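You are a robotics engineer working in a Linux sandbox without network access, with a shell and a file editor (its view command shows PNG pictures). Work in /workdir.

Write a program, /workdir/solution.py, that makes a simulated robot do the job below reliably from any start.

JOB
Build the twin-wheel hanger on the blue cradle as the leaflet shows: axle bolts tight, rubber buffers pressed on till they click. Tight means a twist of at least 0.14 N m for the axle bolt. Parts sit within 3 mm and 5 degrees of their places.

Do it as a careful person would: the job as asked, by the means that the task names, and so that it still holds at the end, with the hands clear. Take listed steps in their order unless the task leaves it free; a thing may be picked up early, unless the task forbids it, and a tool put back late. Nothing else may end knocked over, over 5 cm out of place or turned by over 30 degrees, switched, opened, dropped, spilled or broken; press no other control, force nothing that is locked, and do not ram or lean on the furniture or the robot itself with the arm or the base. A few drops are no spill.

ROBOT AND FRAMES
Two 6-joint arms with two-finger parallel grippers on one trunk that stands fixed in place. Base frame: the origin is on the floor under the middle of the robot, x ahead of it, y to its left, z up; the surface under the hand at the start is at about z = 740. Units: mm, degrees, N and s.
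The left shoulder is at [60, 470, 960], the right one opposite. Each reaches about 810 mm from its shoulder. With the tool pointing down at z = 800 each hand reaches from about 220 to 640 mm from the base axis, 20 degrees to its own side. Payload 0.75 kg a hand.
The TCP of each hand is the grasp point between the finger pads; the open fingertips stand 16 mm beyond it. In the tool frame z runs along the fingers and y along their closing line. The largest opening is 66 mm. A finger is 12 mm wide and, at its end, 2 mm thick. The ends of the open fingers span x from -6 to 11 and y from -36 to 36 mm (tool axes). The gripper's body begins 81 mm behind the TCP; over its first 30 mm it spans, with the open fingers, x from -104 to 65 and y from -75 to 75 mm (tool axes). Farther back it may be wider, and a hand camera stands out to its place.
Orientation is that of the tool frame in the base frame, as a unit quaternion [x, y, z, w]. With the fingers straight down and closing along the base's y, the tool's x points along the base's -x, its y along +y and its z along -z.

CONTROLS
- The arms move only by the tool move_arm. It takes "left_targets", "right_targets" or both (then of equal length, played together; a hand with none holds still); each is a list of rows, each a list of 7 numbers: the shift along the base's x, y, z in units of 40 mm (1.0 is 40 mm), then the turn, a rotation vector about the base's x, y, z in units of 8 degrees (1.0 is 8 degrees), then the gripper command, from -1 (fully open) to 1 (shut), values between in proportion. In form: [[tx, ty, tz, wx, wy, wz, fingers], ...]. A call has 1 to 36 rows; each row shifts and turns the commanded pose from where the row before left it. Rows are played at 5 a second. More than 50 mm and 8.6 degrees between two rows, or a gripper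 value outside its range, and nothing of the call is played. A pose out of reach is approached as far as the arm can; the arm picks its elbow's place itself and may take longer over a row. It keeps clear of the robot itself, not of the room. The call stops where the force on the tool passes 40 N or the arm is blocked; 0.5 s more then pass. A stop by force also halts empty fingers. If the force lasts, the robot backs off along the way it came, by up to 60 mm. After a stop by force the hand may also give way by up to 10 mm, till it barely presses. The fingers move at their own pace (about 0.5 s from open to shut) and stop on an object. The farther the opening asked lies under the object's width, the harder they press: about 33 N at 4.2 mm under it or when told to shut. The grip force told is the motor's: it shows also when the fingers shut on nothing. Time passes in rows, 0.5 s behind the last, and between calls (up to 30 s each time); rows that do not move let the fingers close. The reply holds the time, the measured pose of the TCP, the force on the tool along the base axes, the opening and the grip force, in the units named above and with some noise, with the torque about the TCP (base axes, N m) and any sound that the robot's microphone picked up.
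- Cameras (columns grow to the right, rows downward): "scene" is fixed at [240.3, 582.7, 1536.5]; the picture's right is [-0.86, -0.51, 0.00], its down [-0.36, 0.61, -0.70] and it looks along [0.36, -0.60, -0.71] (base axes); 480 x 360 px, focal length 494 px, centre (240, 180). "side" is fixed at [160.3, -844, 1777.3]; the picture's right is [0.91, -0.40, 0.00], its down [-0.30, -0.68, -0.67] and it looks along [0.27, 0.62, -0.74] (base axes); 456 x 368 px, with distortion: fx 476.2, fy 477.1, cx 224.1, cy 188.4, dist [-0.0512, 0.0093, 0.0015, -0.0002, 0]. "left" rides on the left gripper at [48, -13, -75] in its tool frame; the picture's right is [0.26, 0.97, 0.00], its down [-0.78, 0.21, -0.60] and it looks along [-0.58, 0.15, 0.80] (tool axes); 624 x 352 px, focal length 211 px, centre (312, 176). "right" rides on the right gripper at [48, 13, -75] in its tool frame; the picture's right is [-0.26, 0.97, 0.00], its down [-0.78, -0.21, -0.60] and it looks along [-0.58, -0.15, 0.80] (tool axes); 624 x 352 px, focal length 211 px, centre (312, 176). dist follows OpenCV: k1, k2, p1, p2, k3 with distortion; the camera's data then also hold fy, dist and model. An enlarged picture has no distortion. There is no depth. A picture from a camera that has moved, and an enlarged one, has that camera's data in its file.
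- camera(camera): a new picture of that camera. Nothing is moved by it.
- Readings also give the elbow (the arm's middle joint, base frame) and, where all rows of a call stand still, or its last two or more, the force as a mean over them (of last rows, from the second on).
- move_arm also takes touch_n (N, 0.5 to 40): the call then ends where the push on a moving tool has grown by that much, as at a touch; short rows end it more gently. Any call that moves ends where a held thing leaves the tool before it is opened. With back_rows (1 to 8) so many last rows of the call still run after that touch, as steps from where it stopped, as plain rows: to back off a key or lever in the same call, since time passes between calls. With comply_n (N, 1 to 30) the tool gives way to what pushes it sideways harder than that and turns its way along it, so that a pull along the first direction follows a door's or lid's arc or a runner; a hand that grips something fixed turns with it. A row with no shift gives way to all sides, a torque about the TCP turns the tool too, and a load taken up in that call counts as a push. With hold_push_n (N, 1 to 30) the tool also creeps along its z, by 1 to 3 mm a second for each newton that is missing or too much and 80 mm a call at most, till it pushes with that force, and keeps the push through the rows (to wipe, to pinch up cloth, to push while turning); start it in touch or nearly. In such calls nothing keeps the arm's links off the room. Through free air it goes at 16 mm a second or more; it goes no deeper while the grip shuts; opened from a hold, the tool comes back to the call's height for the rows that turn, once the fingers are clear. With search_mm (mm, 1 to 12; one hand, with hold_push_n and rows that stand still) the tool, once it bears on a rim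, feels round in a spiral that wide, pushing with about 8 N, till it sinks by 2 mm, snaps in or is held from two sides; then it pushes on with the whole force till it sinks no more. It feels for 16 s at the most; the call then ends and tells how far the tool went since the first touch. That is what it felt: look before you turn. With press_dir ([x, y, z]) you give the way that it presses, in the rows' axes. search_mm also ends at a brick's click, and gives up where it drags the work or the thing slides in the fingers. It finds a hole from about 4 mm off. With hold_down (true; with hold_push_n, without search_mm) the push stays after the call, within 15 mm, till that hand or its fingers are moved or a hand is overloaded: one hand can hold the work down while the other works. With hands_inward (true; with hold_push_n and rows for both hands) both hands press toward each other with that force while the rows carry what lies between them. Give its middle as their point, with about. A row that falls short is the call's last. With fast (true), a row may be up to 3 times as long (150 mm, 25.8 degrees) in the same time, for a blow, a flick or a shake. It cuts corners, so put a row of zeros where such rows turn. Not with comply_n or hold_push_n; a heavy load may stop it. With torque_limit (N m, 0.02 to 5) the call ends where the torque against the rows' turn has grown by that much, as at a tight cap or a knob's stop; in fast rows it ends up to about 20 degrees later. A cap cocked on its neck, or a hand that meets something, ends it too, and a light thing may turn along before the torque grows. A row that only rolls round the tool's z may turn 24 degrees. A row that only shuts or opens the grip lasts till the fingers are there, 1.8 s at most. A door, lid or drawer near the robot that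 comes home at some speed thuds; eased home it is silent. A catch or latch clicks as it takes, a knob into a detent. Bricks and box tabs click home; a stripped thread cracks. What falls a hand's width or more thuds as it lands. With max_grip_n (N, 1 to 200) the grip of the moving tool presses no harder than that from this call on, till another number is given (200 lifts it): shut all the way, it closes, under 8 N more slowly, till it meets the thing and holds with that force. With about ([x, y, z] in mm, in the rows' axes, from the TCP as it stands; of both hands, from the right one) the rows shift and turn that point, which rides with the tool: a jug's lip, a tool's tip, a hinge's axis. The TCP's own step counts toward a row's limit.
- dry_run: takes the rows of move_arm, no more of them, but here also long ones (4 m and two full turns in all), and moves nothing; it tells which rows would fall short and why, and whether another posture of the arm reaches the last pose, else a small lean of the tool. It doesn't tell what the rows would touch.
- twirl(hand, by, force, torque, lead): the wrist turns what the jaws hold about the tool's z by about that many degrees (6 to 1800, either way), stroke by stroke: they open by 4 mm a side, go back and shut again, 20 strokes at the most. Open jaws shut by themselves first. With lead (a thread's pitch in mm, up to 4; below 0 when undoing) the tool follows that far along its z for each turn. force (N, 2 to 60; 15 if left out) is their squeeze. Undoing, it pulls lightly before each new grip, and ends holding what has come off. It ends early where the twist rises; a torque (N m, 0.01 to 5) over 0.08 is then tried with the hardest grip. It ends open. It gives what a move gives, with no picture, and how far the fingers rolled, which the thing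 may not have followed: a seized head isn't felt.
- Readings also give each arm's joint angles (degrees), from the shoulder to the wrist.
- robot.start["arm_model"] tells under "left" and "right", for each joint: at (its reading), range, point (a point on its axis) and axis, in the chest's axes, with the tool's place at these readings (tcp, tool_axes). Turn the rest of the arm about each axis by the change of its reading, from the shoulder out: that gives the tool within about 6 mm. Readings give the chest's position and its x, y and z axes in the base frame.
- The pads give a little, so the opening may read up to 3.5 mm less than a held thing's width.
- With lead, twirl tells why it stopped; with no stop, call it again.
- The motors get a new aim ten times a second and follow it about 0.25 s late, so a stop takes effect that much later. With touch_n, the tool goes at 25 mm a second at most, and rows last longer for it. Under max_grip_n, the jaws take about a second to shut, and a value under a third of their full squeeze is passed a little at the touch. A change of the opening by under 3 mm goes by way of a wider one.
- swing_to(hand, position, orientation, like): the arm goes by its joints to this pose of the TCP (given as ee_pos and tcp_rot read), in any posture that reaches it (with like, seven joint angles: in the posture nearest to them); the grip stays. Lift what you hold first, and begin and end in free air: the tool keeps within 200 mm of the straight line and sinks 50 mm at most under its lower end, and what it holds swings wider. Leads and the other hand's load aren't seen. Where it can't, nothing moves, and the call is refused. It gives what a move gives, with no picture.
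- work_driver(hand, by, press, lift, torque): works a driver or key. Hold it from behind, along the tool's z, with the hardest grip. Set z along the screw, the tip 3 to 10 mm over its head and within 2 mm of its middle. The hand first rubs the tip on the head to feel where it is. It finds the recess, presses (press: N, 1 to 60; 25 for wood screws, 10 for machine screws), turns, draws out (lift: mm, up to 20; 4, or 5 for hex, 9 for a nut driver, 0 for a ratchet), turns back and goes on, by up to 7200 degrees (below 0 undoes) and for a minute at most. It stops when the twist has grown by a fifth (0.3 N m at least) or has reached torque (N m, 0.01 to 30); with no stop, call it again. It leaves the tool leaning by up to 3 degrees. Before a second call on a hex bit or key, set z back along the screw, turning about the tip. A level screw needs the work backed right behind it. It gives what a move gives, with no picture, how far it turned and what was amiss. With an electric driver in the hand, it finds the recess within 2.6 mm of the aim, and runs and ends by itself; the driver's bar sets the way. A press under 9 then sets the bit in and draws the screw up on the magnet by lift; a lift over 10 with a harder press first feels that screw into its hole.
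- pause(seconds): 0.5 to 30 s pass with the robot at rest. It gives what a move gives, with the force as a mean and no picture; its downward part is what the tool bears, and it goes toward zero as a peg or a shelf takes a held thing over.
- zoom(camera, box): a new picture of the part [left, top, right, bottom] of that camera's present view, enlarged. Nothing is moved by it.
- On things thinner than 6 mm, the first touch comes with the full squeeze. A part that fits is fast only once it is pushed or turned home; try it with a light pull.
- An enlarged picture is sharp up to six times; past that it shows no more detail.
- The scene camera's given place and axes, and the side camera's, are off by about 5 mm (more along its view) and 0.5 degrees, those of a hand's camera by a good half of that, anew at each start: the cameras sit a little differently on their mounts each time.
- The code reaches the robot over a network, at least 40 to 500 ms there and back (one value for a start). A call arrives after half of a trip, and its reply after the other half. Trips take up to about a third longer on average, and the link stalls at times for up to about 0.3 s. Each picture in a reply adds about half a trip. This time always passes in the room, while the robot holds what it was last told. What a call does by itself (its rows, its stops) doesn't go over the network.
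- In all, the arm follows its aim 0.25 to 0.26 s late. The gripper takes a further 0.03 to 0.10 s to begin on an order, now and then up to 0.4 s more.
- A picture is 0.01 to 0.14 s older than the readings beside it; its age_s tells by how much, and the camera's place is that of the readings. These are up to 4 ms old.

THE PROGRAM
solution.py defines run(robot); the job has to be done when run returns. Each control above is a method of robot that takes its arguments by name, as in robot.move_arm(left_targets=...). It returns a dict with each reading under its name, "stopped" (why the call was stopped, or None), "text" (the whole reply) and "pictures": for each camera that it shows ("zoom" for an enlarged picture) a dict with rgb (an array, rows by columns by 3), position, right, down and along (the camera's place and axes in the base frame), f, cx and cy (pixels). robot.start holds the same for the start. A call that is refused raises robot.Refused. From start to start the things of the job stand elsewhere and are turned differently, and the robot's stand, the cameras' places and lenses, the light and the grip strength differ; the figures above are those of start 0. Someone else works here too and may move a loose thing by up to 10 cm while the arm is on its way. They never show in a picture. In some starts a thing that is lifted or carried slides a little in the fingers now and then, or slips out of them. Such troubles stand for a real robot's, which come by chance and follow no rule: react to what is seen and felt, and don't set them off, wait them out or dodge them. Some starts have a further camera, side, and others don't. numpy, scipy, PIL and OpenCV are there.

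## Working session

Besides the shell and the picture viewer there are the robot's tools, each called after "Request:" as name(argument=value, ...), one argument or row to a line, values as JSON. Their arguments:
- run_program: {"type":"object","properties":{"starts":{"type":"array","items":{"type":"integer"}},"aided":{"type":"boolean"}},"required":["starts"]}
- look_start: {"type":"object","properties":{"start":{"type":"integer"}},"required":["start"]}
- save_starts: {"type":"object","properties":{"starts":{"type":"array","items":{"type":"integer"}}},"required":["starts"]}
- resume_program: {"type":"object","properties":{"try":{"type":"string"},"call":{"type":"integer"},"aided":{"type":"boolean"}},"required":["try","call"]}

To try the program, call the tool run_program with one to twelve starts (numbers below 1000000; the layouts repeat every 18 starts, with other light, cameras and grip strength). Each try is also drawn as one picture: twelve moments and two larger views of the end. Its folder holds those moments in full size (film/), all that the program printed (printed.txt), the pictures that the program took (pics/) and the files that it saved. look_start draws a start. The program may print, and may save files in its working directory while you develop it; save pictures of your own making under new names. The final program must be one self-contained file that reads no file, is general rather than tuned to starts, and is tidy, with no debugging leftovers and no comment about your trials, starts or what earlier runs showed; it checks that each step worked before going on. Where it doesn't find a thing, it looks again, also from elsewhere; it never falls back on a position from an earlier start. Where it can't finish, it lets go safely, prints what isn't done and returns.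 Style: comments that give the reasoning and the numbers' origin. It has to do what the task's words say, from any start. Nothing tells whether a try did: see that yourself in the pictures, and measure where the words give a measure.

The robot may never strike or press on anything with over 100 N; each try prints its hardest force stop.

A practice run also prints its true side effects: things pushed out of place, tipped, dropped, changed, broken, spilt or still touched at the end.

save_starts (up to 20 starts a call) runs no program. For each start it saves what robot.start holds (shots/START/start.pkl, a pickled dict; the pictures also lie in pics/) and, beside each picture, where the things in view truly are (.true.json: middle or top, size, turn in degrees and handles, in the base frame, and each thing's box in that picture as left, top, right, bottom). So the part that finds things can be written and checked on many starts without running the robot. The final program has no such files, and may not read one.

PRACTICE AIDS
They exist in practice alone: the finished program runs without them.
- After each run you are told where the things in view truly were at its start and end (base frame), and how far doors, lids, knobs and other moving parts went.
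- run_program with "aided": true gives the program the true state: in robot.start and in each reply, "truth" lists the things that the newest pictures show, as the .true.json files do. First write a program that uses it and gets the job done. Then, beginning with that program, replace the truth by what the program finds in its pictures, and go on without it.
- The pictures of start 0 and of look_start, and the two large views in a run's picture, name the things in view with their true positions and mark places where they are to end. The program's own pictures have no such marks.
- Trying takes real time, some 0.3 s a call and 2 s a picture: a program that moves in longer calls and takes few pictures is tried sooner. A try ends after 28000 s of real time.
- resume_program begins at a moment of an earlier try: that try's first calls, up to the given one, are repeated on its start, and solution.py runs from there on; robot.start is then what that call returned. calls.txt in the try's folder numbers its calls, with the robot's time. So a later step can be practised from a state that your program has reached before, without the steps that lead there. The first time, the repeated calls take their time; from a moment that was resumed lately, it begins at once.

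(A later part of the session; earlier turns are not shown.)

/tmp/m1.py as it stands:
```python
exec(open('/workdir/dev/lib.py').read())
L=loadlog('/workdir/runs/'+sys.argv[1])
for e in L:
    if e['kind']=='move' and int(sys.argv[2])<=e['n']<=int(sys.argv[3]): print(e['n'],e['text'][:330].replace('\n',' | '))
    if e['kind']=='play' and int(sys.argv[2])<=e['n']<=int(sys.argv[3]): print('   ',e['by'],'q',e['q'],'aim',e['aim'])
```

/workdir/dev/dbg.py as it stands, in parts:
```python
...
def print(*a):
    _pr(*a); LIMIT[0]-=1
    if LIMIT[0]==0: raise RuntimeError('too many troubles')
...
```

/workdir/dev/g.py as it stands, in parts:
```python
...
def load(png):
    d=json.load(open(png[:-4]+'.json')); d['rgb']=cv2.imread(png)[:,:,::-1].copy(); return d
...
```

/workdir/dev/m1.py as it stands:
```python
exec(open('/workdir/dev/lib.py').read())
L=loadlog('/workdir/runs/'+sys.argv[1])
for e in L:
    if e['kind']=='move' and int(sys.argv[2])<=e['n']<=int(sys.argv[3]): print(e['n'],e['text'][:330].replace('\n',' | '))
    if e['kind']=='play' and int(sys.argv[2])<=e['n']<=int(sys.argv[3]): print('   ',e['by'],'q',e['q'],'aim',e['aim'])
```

```bash
cd /workdir && cat dev/mh.py dev/ins.py dev/show.py dev/pt.py dev/tt.py dev/notes.py; python3 dev/notes.py '029_*' | tr '|' '\n' | grep -E 'buffer|^029|runs' | head -90
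```

```text
exec(open('/workdir/dev/lib.py').read())
name=sys.argv[2]
for run in sorted(glob.glob('/workdir/runs/'+sys.argv[1])):
    L=loadlog(run); prev=None; tr=None
    F=[e for e in L if e['kind']=='truth' or e['kind']=='fit' and e['by']=='measure_hold' and e['bodies'][0]['name']==name]
    for i,e in enumerate(F):
        if e['kind']=='truth': tr=e; continue
        if e['n']==prev or i+1>=len(F) or F[i+1]['kind']!='fit' or F[i+1]['calls']==e['calls'] or F[i+1]['n']!=e['n']: continue
        prev=e['n']; h=F[i+1]; V=[viewof(run,e),viewof(run,h)]; S=[mkbody(d) for d in e['scene']]
        f=[V[1].T@T for T in h['fingers']]; tool=pose((f[0][:3,3]+f[1][:3,3])/2,f[0][:3,:3]); pads=tool@pose(TIP-[0,0,4])
        part=mkbody(e['bodies'][0]); T0=e['before'][0]; W=V[0].T.copy(); out=[]
        across=unit(np.cross(pads[:3,1],T0[:3,2]))
        for slid,turn in [(1,0*UP),(3.5,0*UP)]+[(2,a*pads[:3,1]) for a in (15,-15)]+[(2,a*across) for a in (12,-12)]:
            part.T=about(pads[:3,3],rot(turn))@T0; V[0].T=W.copy()
            s=1.5 if slid==1 else 3
            fr=Freedom(part,[1.5*slid,0.6,1.5*slid,s,3*slid,s],pads)
            sh,n=fit(V,[part],[fr,Freedom(V[0],[.3,.3,.3,.1,.1,.1])],S)[part]
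            out.append((sh,angle(part.T[:3,2],UP),part.p.copy()))
        k=int(np.argmax([o[0] for o in out]))
        key={'bolt':'bolt','bush':'bush','buffer':'buffer'}[name]
        t=max((t for t in tr['truth'] if key in t['name']),key=lambda t:t['centre'][2])
        print(run[-3:],e['n'],'true',t['tilt'],'w %.1f'%norm(f[0][:3,3]-f[1][:3,3]),' | '.join('%.2f %4.1f%s'%(o[0],o[1],'*' if j==k else ' ') for j,o in enumerate(out)),'tip diff',(out[k][2]-out[0][2]).round(1))
exec(open('/workdir/dev/lib.py').read())
name=sys.argv[2]
for run in sorted(glob.glob(f'/workdir/runs/{sys.argv[1]}')):
  F=None; rows=[]
  for e in loadlog(run):
    if e['kind']=='mark': F=e['state']['fixed'][1]
    if e['kind']=='fit':
        for d in e['bodies']:
            if d['name']=='frame': F=d['T']
    if e['kind']=='play':
        if e['part'] is not None and e['by']=='nudge<lower':
            D=inv(F)@e['part']; p=D[:3,3].copy(); s=np.sign(p[1]); p[1]-=s*(106 if name=='buffer' else 50)
            if norm(p[:2])<20: rows.append((e['n'],p))
    if e['kind'] in('mark','note'):
        t=e.get('name') or e['text']
        if rows and name in t:
            print(run[-8:],rows[0][0],t[:40],' '.join(f'({p[0]:.1f},{p[1]:.1f}){p[2]:.1f}' for n,p in rows[:int(sys.argv[3])]),len(rows))
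        rows=[]
exec(open('/workdir/dev/lib.py').read())
# usage: show.py run:call[:w] ...   overlay of the last fit that used this picture call
ims=[]; cols=2; scale=1
for a in sys.argv[1:]:
    if a.startswith('c='): cols=int(a[2:]); continue
    if a.startswith('s='): scale=float(a[2:]); continue
    run,c,*o=a.split(':'); run=glob.glob(f'/workdir/runs/{run}')[0]; c=int(c); L=loadlog(run)
    es=[e for e in L if e['kind']=='fit' and c in e['calls']]
    if not es or 'raw' in o: ims.append(label(picof(run,c).rgb,c)); continue
    e=es[-1]; v=viewof(run,e); p=v.pictures[e['calls'].index(c)]
    B=[mkbody(d) for d in e['bodies']+e['scene']]
    ims.append(label(overlay(v,p,B),c))
sheet(ims,cols,scale=scale)
exec(open('/workdir/dev/lib.py').read())
run=glob.glob(f'/workdir/runs/{sys.argv[1]}')[0]; a=int(sys.argv[2]); b=int(sys.argv[3]); f=lambda v,k=1:' '.join(f'{x:5.{k}f}' for x in v)
L=loadlog(run); F=None
for e in L:
    if e['kind']=='mark': F=e['state']['fixed'][1]
    if e['kind']=='fit':
        for d in e['bodies']:
            if d['name']=='frame': F=d['T']
    if not a<=e['n']<=b: continue
    if e['kind']=='move': m=e
    if e['kind']=='note': print('   ',e['text'])
    if e['kind']=='fit': print('   ',e['calls'],e['by'][:7],' '.join(f"{d['name']} {r[0]:.2f}/{r[1]}" for d,r in zip(e['bodies'],e['res'])),'|',' | '.join(f(m).replace('  ',' ') for m in e['moved']))
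    if e['kind']=='play' and e['part'] is not None:
        D=inv(F)@e['part']; p=D[:3,3].copy(); p[1]-=np.sign(p[1])*(50 if abs(p[1])<80 else 108)
        print(e['n'],e['by'][:10],f(p),'tilt',f(D[:2,2]/RAD),'way',''.join('-0+'[int(w)+1] for w in e['way']),'lag',f((e['aim']-e['q'])[:5]),'w',e['w'])
exec(open('/workdir/dev/lib.py').read())
L=loadlog('/workdir/runs/'+sys.argv[1]); last={}
for e in L:
    if e['kind']=='truth' and int(sys.argv[3])<=e['n']<=int(sys.argv[4]):
        s=str([(t['centre'],t['tilt']) for t in e['truth'] if any(k in t['name'] for k in sys.argv[2].split(','))])
        if s!=last: print(e['n'],s)
        last=s
import pickle,glob,sys
for a in sys.argv[1].split(','):
  for r in sorted(glob.glob(f'/workdir/runs/{a}')):
    L=pickle.load(open(r+'/log.pkl','rb')); lo=int(sys.argv[2]) if len(sys.argv)>2 else 0; hi=int(sys.argv[3]) if len(sys.argv)>3 else 1e9
    print(r.split('/')[-1],' | '.join(f"{e['n']} {e['text']}" for e in L if e['kind']=='note' and lo<=e['n']<=hi))
029_start111 34 frame [-26.3 310.   -3.4] [ 0.7  0.6 72. ] [ 36.3 223.5  -3.3] 
 853 buffer r (-40, 'top') 6.9  
 895 buffer True 20 [-0.7  0.5 -1.1] 
 904 buffer off [ 0.1  0.  -0.2] 
 904 buffer r (-10, 'top') 0.3  
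 950 buffer True 20 [-0.9 -0.8 -1.4] 
 958 buffer off [-0.1 -0.3 -0.5] 
029_start123 25 frame [-139.5  239.8   -4.1] [  -1.     0.  -103.5] [-27.6 328.2  -5.2] 
 703 buffer l (-40, 'top') 5.3  
 743 buffer True 20 [-1.9  2.1 -1.3] 
 748 buffer off [ 0.   0.2 -0.2] 
 748 buffer r (-35, 'top') 3.2  
 792 buffer True 20 [-1.6 -2.3 -2.2] 
 799 buffer off [ 0.  -0.5 -0.4] 
029_start181 21 frame [-39.9 265.8  -7.5] [ 2.2  5.  88. ] [ 46.9 174.4  -4.5] 
029_start182 28 frame [-162.4  275.7   -8.9] [ -6.1  -2.3 136.4] [ -4.2 213.1  -2.9] 
029_start184 29 frame [ 19.5 245.8  -4.3] [-0.5  0.2 18.2] [ 24.  217.3  -3.9] 
029_start185 53 frame [-198.4  244.1  -10.5] [ -7.9   0.6 141.9] [-34.6 187.7  -1.1] 
 903 buffer r (-15, 'top') 5.6 stage 
 929 buffer l (-20, 'top') 1.0  
 942 !! press on the left buffer: the left arm was stopped in row 3 (left hand): the held thing left the tool; the commanded pose is now the measured one 
 950 buffer l (-20, 'top') 0.9  
 972 buffer False 20 [ 2.1 -0.2 -7.3] 
 983 buffer off [0.1 0.2 0.2] 
 983 buffer r (-25, 'top') 1.4  
 990 !! press on the right buffer: the buffer is not where it was expected 
 999 buffer r (-25, 'top') 1.5  
 1038 buffer True 20 [ 0.2  0.6 -0.6] 
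 1043 buffer off [ 0.1 -0.1 -0.3] 
029_start189 35 frame [-84.8 257.3  -6.9] [  6.1   1.7 156.4] [ 88.2 221.  -13.2] 
 598 !! Not done: slide in the left wheel; slide in the right wheel; put in the left bush; put in the right bush; lay on the left washer; lay on the right washer; put in the left bolt; tighten the left bolt; put in the right bolt; tighten the right bolt; press on the left buffer; press on the right buffer
029_start190 47 frame [-170.4  199.5   -3.1] [ -0.    0.2 -82.5] [-91.3 289.7  -2.9] 
 691 buffer r (-20, 'top') 7.0 stage 
 709 DROP buffer [473.6   1.1 794.3] 
 711 !! press on the left buffer: dropped on purpose 
 719 buffer l (-25, 'top') 1.8  
 763 buffer True 20 [-4.2  0.5 -3.6] 
 768 buffer off [ 0.   0.1 -0.5] 
 768 buffer r (-35, 'top') 2.6  
 807 buffer True 20 [-2.8 -1.3 -2.8] 
 813 buffer off [ 0.  -0.2 -0.2] 
029_start191 45 frame [-114.8  236.    -4.5] [  -0.5   -0.3 -108.3] [  4.7 322.3  -5.3] 
 915 buffer r (-20, 'top') 6.4 stage 
 941 buffer l (-25, 'top') 1.5  
 983 buffer True 20 [-3.   1.3 -2.3] 
 990 buffer off [ 0.1  0.1 -0.3] 
 990 buffer r (-10, 'top') 0.4  
 1025 buffer True 20 [-0.4 -0.8 -1.7] 
 1032 buffer off [-0.1 -0.2 -0.4] 
029_start193 30 frame [-93.5 269.9  -4.6] [  0.5   1.7 120.4] [ 43.3 191.1  -4. ] 
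 814 !! Not done: slide in the right wheel; put in the left bush; put in the right bush; lay on the left washer; lay on the right washer; put in the left bolt; tighten the left bolt; put in the right bolt; tighten the right bolt; press on the left buffer; press on the right buffer
029_start196 36 frame [-96.4 277.4  -8. ] [ 1.5  5.5 75.7] [-28.9 188.7  -2.9] 
029_start197 32 frame [-88.1 179.8  -5.4] [   9.    10.1 -105.6] [ 28.2 268.6  13. ] 
 684 !! Not done: slide in the right wheel; put in the left bush; put in the right bush; lay on the left washer; lay on the right washer; put in the left bolt; tighten the left bolt; put in the right bolt; tighten the right bolt; press on the left buffer; press on the right buffer
```

```bash
cd /workdir && python3 dev/pt.py 029_start185 925 983 | cut -c1-170; python3 dev/tt.py 029_start185 buffer 925 990; python3 dev/m1.py 029_start185 962 972 | cut -c1-250 | head -40; python3 dev/notes.py '02[69]_*' | tr '|' '\n' | grep -E 'stands bolt' | awk '{print $4}' | sort | tr '\n' ' '
```

```text
925 nudge<lowe -108.8 -15.5  -2.3 tilt  -0.3  -0.0 way ++++-- lag   0.3  -0.0  -0.5   0.3  -0.7 w 16.0
926 nudge<lowe -108.7 -15.3  -2.4 tilt  -0.2  -0.1 way ++++-- lag   0.3   0.1  -0.4   0.2  -1.0 w 16.0
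927 nudge<lowe -108.7 -15.3  -2.6 tilt  -0.2  -0.1 way ++++-- lag   0.3   0.3  -0.4   0.2  -1.2 w 16.0
    buffer l (-20, 'top') 1.0 
    [932, 933] sight cradle 0.98/199 frame 0.91/111 |  -0.1 -1.1  0.0 -0.0 -0.2 -0.0 |  0.1 -0.1 -0.0  0.0  0.0  0.0
    [932, 933] locate buffer 1.00/66 |  -0.9  0.4 -0.2 -0.0 -0.0  0.0 |  0.1  0.0  0.1 -0.0  0.0  0.0
938 follow<ris -109.9 -14.6  21.4 tilt   0.0  -0.4 way ---++- lag  -0.3  -2.5  -0.5  -0.1  -0.4 w 17.0
939 follow<tra  -1.3  -3.8  52.3 tilt   0.1  -0.0 way +++--+ lag   0.6  -0.5  -0.2  -0.2  -0.3 w 16.6
    [940, 941] sight cradle 0.91/128 frame 0.93/169 |  0.0  0.3 -0.9  0.1  0.2  0.0 |  0.1  0.0 -0.0 -0.0 -0.0  0.1
    [940, 941] measure buffer 1.00/62 |  -0.4  0.0  1.8  0.2  0.4  0.1
942 follow<bri  -0.7  -2.3  24.3 tilt   0.3   0.3 way +++--+ lag   0.3  -0.8  -0.2   0.5  -0.2 w 0.0
    !! press on the left buffer: the left arm was stopped in row 3 (left hand): the held thing left the tool; the commanded pose is now the measured one
    [949] orient cradle 1.00/185 |  -0.1  0.2  0.2  0.0 -0.1  0.1
    [949, 950] identif buffer 0.81/48 |  0.0 -1.2 -0.6 13.0 -13.2 -5.0
    [949, 950] identif buffer 0.51/51 |  2.8  1.8  0.2 -1.2 -2.7 -27.4
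    [949, 950] identif buffer 0.44/52 |  -1.0 -2.6 -0.1  1.2 -1.2 17.4
    [949, 950] identif buffer 0.49/49 |  -1.0 -2.5 -0.3  1.4 -1.0 -8.0
    [949, 950] identif buffer 0.43/51 |  -6.4  0.3 -1.4  1.8 -0.2 -6.5
    [949, 950] identif buffer 0.47/51 |  -2.5 -2.2 -0.5  2.0  1.4 10.4
    [949, 950] identif buffer 0.51/51 |  2.1  2.0  0.3 -0.6 -0.9 -6.6
    [949, 950] identif buffer 0.43/51 |  -0.6  1.1 -0.4 -0.3 -4.2 -2.8
    [949, 950] identif buffer 0.46/50 |  2.0  1.1  0.5  0.2 -0.2  9.4
    [949, 950] identif buffer 0.47/51 |  -1.5 -3.3 -0.4  1.4 -1.1 -9.2
    [949, 950] identif buffer 0.39/51 |  -6.2 -0.9 -1.3  0.5 -0.0 -7.2
    [949, 950] identif buffer 0.47/51 |  -1.9 -3.0 -0.5  2.1  1.5  9.6
    [949, 950] identif buffer 0.54/48 |  2.8  1.3  0.5 -0.3 -0.4 -8.7
    buffer l (-20, 'top') 0.9 
    [952, 953] sight cradle 0.99/230 frame 0.98/181 |  0.1  0.2 -0.8  0.1  0.2  0.1 |  -0.0  0.1  0.0  0.0 -0.0 -0.0
    [952, 953] locate buffer 0.94/72 |  -0.5  0.0  0.4  0.1 -0.0  0.0 |  0.0  0.0 -0.2 -0.0  0.0  0.0
967 follow<pla   0.7  -3.1   9.3 tilt -12.2 -13.7 way -+++-- lag  -0.3   0.3  -0.1   0.0  -0.2 w 17.3
968 follow<pla   0.6  -2.9   8.7 tilt -12.2 -13.7 way -+++-- lag  -0.3   0.7  -0.0   0.0  -0.5 w 17.3
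969 follow<pla   1.2  -2.9   6.6 tilt -12.4 -13.6 way -+++-- lag  -0.3   0.9  -0.1  -0.0   0.1 w 17.3
970 follow<pla   1.8  -2.5   0.4 tilt -12.6 -13.7 way -+++-- lag  -0.3   0.8   0.1  -0.2   0.6 w 17.3
971 follow<pla   1.9  -2.2  -3.1 tilt -12.4 -13.8 way -+++-- lag  -0.4   1.1   0.7   0.0   0.1 w 17.3
972 follow<pla   2.1  -2.2  -3.3 tilt -12.5 -13.8 way -+++-- lag  -0.3   2.1   0.5  -0.1   0.3 w 17.3
    buffer False 20 [ 2.1 -0.2 -7.3]
973 relax<plac   2.0  -2.4  -2.9 tilt -12.5 -13.8 way 000000 lag   0.0  -1.2  -0.7  -0.0  -0.2 w 17.3
974 nudge<sett  -0.5  -1.5  -2.4 tilt -12.3 -13.8 way +-+0+- lag   0.4  -1.8  -0.5   0.1   0.4 w 17.0
975 nudge<sett  -0.7  -1.3  -2.3 tilt -12.3 -13.8 way +-+0+- lag   0.5  -1.7  -0.5   0.1   0.5 w 17.0
976 nudge<sett  -0.8  -1.2  -2.3 tilt -12.3 -13.8 way +-+0+- lag   0.6  -1.7  -0.5   0.1   0.5 w 17.0
977 nudge<sett  -2.0  -0.4  -2.5 tilt -12.1 -14.0 way +-+0+- lag   0.7  -1.6  -0.6   0.2   0.4 w 17.0
978 nudge<sett  -2.3  -0.2  -2.4 tilt -11.9 -14.0 way +-+0-- lag   0.7  -1.6  -0.5   0.3  -0.2 w 17.0
979 nudge<sett  -0.9  -0.1  -2.3 tilt -12.1 -13.9 way +-+0-- lag   0.7  -1.6  -0.6   0.4  -0.1 w 17.0
    [982, 983] sight cradle 0.99/172 frame 0.97/165 |  -0.0  0.1 -0.2  0.1  0.2  0.1 |  -0.4 -0.1 -0.0 -0.0  0.0  0.1
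    [982, 983] locate buffer 1.00/92 |  0.1  0.1  0.2  0.5  0.0  0.0 |  -0.0  0.2 -0.0 -0.1 -0.0 -0.0
    buffer off [0.1 0.2 0.2]
    yaw 0.1313235717791039
    buffer r (-25, 'top') 1.4 
925 [([424.0, -15.0, 766.0], 1), ([469.0, -222.0, 769.0], 0)]
926 [([424.0, -14.0, 766.0], 0), ([469.0, -222.0, 769.0], 0)]
927 [([424.0, -14.0, 765.0], 0), ([469.0, -222.0, 769.0], 0)]
937 [([423.0, -14.0, 766.0], 2), ([469.0, -222.0, 769.0], 0)]
938 [([423.0, -14.0, 787.0], 2), ([469.0, -222.0, 769.0], 0)]
939 [([536.0, 153.0, 816.0], 1), ([469.0, -222.0, 769.0], 0)]
940 [([536.0, 153.0, 815.0], 1), ([469.0, -222.0, 769.0], 0)]
942 [([536.0, 151.0, 777.0], 26), ([469.0, -222.0, 769.0], 0)]
967 [([536.0, 151.0, 776.0], 26), ([469.0, -222.0, 769.0], 0)]
968 [([536.0, 151.0, 775.0], 26), ([469.0, -222.0, 769.0], 0)]
969 [([537.0, 151.0, 775.0], 24), ([469.0, -222.0, 769.0], 0)]
970 [([537.0, 153.0, 774.0], 13), ([469.0, -222.0, 769.0], 0)]
971 [([537.0, 153.0, 771.0], 8), ([469.0, -222.0, 769.0], 0)]
973 [([538.0, 153.0, 771.0], 8), ([469.0, -222.0, 769.0], 0)]
974 [([535.0, 155.0, 772.0], 8), ([469.0, -222.0, 769.0], 0)]
976 [([535.0, 155.0, 772.0], 7), ([469.0, -222.0, 769.0], 0)]
977 [([534.0, 156.0, 772.0], 7), ([469.0, -222.0, 769.0], 0)]
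979 [([535.0, 156.0, 772.0], 7), ([469.0, -222.0, 769.0], 0)]
980 [([535.0, 156.0, 771.0], 0), ([469.0, -222.0, 769.0], 0)]
985 [([535.0, 156.0, 771.0], 0), ([463.0, -177.0, 769.0], 0)]
962 time: 1637.8 | left_ee_pos: [534.4, 150.0, 790.9] | left_tcp_rot: [-0.536, 0.842, -0.051, 0.039] | left_wrist_force: [-2.1, 1.5, 0.6] | left_moment: [0.0, 0.02, 0.01] | left_gripper_width: 32.0 | left_finger_force: 0.0 | left_joint angles: [34.7,
    nudge<lower q [ -34.64   50.8    61.63    2.12   60.46 -100.53] aim [ -34.92   50.1    61.11    2.17   60.18 -100.55]
963 time: 1638.8 | left_ee_pos: [534.8, 149.1, 791.0] | left_tcp_rot: [-0.536, 0.842, -0.052, 0.04] | left_wrist_force: [-0.5, 0.1, 0.1] | left_moment: [0.04, 0.07, 0.04] | left_gripper_width: 32.0 | left_finger_force: 0.0 | left_joint angles: [34.7,
    nudge<lower q [ -34.72   50.87   61.48    2.2    60.39 -100.65] aim [ -34.92   50.17   61.11    2.2    60.2  -100.55]
964 time: 1639.9 | left_ee_pos: [534.0, 149.6, 790.5] | left_tcp_rot: [-0.536, 0.842, -0.051, 0.039] | left_wrist_force: [-1.6, 0.4, 0.8] | left_moment: [-0.04, -0.03, 0.06] | left_gripper_width: 32.0 | left_finger_force: 0.1 | left_joint angles: [34
    nudge<lower q [ -34.7    50.81   61.68    2.13   60.39 -100.6 ] aim [ -34.92   50.25   61.11    2.34   60.6  -100.55]
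965 time: 1641.0 | left_ee_pos: [533.9, 149.7, 790.2] | left_tcp_rot: [-0.534, 0.843, -0.05, 0.039] | left_wrist_force: [-1.3, 0.7, 1.2] | left_moment: [-0.03, 0.01, 0.05] | left_gripper_width: 32.0 | left_finger_force: 0.1 | left_joint angles: [34.7
    nudge<lower q [ -34.71   50.88   61.6     2.16   60.51 -100.36] aim [ -34.92   50.32   61.11    2.51   60.59 -100.55]
966 time: 1642.9 | left_ee_pos: [535.0, 151.5, 790.1] | left_tcp_rot: [-0.534, 0.843, -0.048, 0.043] | left_wrist_force: [0.9, 0.7, 2.2] | left_mean force: [-0.54, 0.79, 1.63] | left_moment: [0.03, 0.05, -0.04] | left_gripper_width: 17.3 | left_finge
    set_fingers<pick q [ -34.68   50.9    61.6     2.74   60.53 -100.58] aim [ -34.92   50.32   61.11    2.51   60.59 -100.55]
967 time: 1644.2 | left_ee_pos: [535.7, 151.1, 789.1] | left_tcp_rot: [-0.534, 0.843, -0.05, 0.044] | left_wrist_force: [-3.4, 2.4, 9.5] | left_moment: [0.01, -0.03, -0.02] | left_gripper_width: 17.3 | left_finger_force: 13.1 | left_joint angles: [34
    follow<place_buffer q [ -34.67   50.98   61.66    2.77   60.13 -100.61] aim [ -35.     51.32   61.58    2.79   59.89 -100.78]
968 time: 1645.5 | left_ee_pos: [535.6, 151.3, 788.5] | left_tcp_rot: [-0.534, 0.843, -0.05, 0.044] | left_wrist_force: [-3.2, 2.4, 12.2] | left_moment: [0.06, 0.08, -0.04] | left_gripper_width: 17.3 | left_finger_force: 14.1 | left_joint angles: [34
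    follow<place_buffer q [ -34.66   51.     61.76    2.77   60.02 -100.6 ] aim [ -35.     51.65   61.73    2.81   59.52 -100.8 ]
969 time: 1646.7 | left_ee_pos: [536.0, 151.3, 786.4] | left_tcp_rot: [-0.535, 0.842, -0.052, 0.045] | left_wrist_force: [-1.4, 3.0, 13.5] | left_moment: [-0.01, 0.11, -0.04] | left_gripper_width: 17.3 | left_finger_force: 13.5 | left_joint angles: [
    follow<place_buffer q [ -34.65   51.08   62.05    2.82   59.39 -100.79] aim [ -34.99   52.03   61.97    2.79   59.45 -100.8 ]
970 time: 1648.0 | left_ee_pos: [536.5, 151.5, 780.2] | left_tcp_rot: [-0.534, 0.842, -0.053, 0.047] | left_wrist_force: [-0.3, 1.6, 11.7] | left_moment: [-0.05, -0.05, 0.03] | left_gripper_width: 17.3 | left_finger_force: 14.0 | left_joint angles: [
    follow<place_buffer q [ -34.66   51.6    62.33    3.04   58.39 -100.84] aim [ -34.97   52.4    62.38    2.82   58.98 -100.98]
971 time: 1649.1 | left_ee_pos: [536.7, 151.8, 776.7] | left_tcp_rot: [-0.536, 0.841, -0.052, 0.046] | left_wrist_force: [1.6, -0.6, 15.5] | left_moment: [0.09, 0.2, 0.02] | left_gripper_width: 17.3 | left_finger_force: 13.2 | left_joint angles: [34.
    follow<place_buffer q [ -34.61   52.06   62.14    2.98   58.28 -101.03] aim [ -34.99   53.15   62.81    3.02   58.35 -101.04]
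972 time: 1650.1 | left_ee_pos: [536.8, 151.8, 776.5] | left_tcp_rot: [-0.537, 0.841, -0.053, 0.047] | left_wrist_force: [-1.7, 1.0, 24.7] | left_moment: [0.14, 0.39, -0.06] | left_gripper_width: 17.3 | left_finger_force: 12.9 | left_joint angles: [3
    follow<place_buffer q [ -34.62   52.     62.32    3.07   58.02 -101.19] aim [ -34.93   54.09   62.81    2.94   58.3  -101.22]
0.2 0.27 0.53 0.56 0.58 0.59 0.62 0.62 0.62 0.63 0.64 0.65 0.65 0.65 0.65 0.66 0.66 0.66 0.67 0.67 0.67 0.68 0.69 0.72 0.73 0.75 0.76 0.81 0.83 0.84 0.85 0.91 
```

```bash
cd /workdir && python3 dev/show.py 029_start185:933:raw 029_start185:953:raw 029_start185:983:raw 029_start185:941:raw c=2 && python3 - <<'E'
import pickle,glob
for r in sorted(glob.glob('/workdir/runs/02[69]_*')):
    L=[e for e in pickle.load(open(r+'/log.pkl','rb')) if e['kind']=='move']
    for i,e in enumerate(L):
        h=[l for l in e['text'].splitlines() if l.startswith('heard')]
        if h: print(r[-8:],e['n'],h,[round(x['F'][2],1) for x in L[i-3:i+1]],e['w'])
E
```

```text
start132 863 ['heard: snap'] [4.4, 4.2, 1.6, 6.4] 16.8
start132 916 ['heard: snap'] [1.8, 2.7, 1.9, 7.3] 17.0
start152 869 ['heard: snap'] [2.8, 1.9, 2.6, 7.0] 17.4
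start152 916 ['heard: snap'] [6.7, 0.3, 2.3, 9.8] 17.1
start159 799 ['heard: snap'] [1.5, 2.4, 2.4, 8.1] 17.3
start159 847 ['heard: snap'] [3.0, 1.3, 2.9, 7.1] 17.3
start111 895 ['heard: snap'] [0.6, 1.8, 1.4, 7.3] 17.4
start111 950 ['heard: snap'] [4.5, 0.5, 1.8, 5.3] 16.8
start123 743 ['heard: snap'] [1.4, 1.6, 3.2, 6.8] 17.4
start123 792 ['heard: snap'] [1.2, 1.5, 2.6, 8.4] 17.1
start185 1038 ['heard: snap'] [1.5, 1.0, -0.9, 8.7] 16.6
start190 763 ['heard: snap'] [0.9, 2.1, 1.6, 11.2] 17.1
start190 807 ['heard: snap'] [0.3, 0.5, 2.5, 7.0] 16.8
start191 983 ['heard: snap'] [0.9, 0.9, 2.3, 5.5] 17.1
start191 1025 ['heard: snap'] [1.8, 1.3, 1.7, 6.9] 17.1
start193 168 ['heard: thud'] [2.3, -1.1, -0.8, -0.8] 66.0
```

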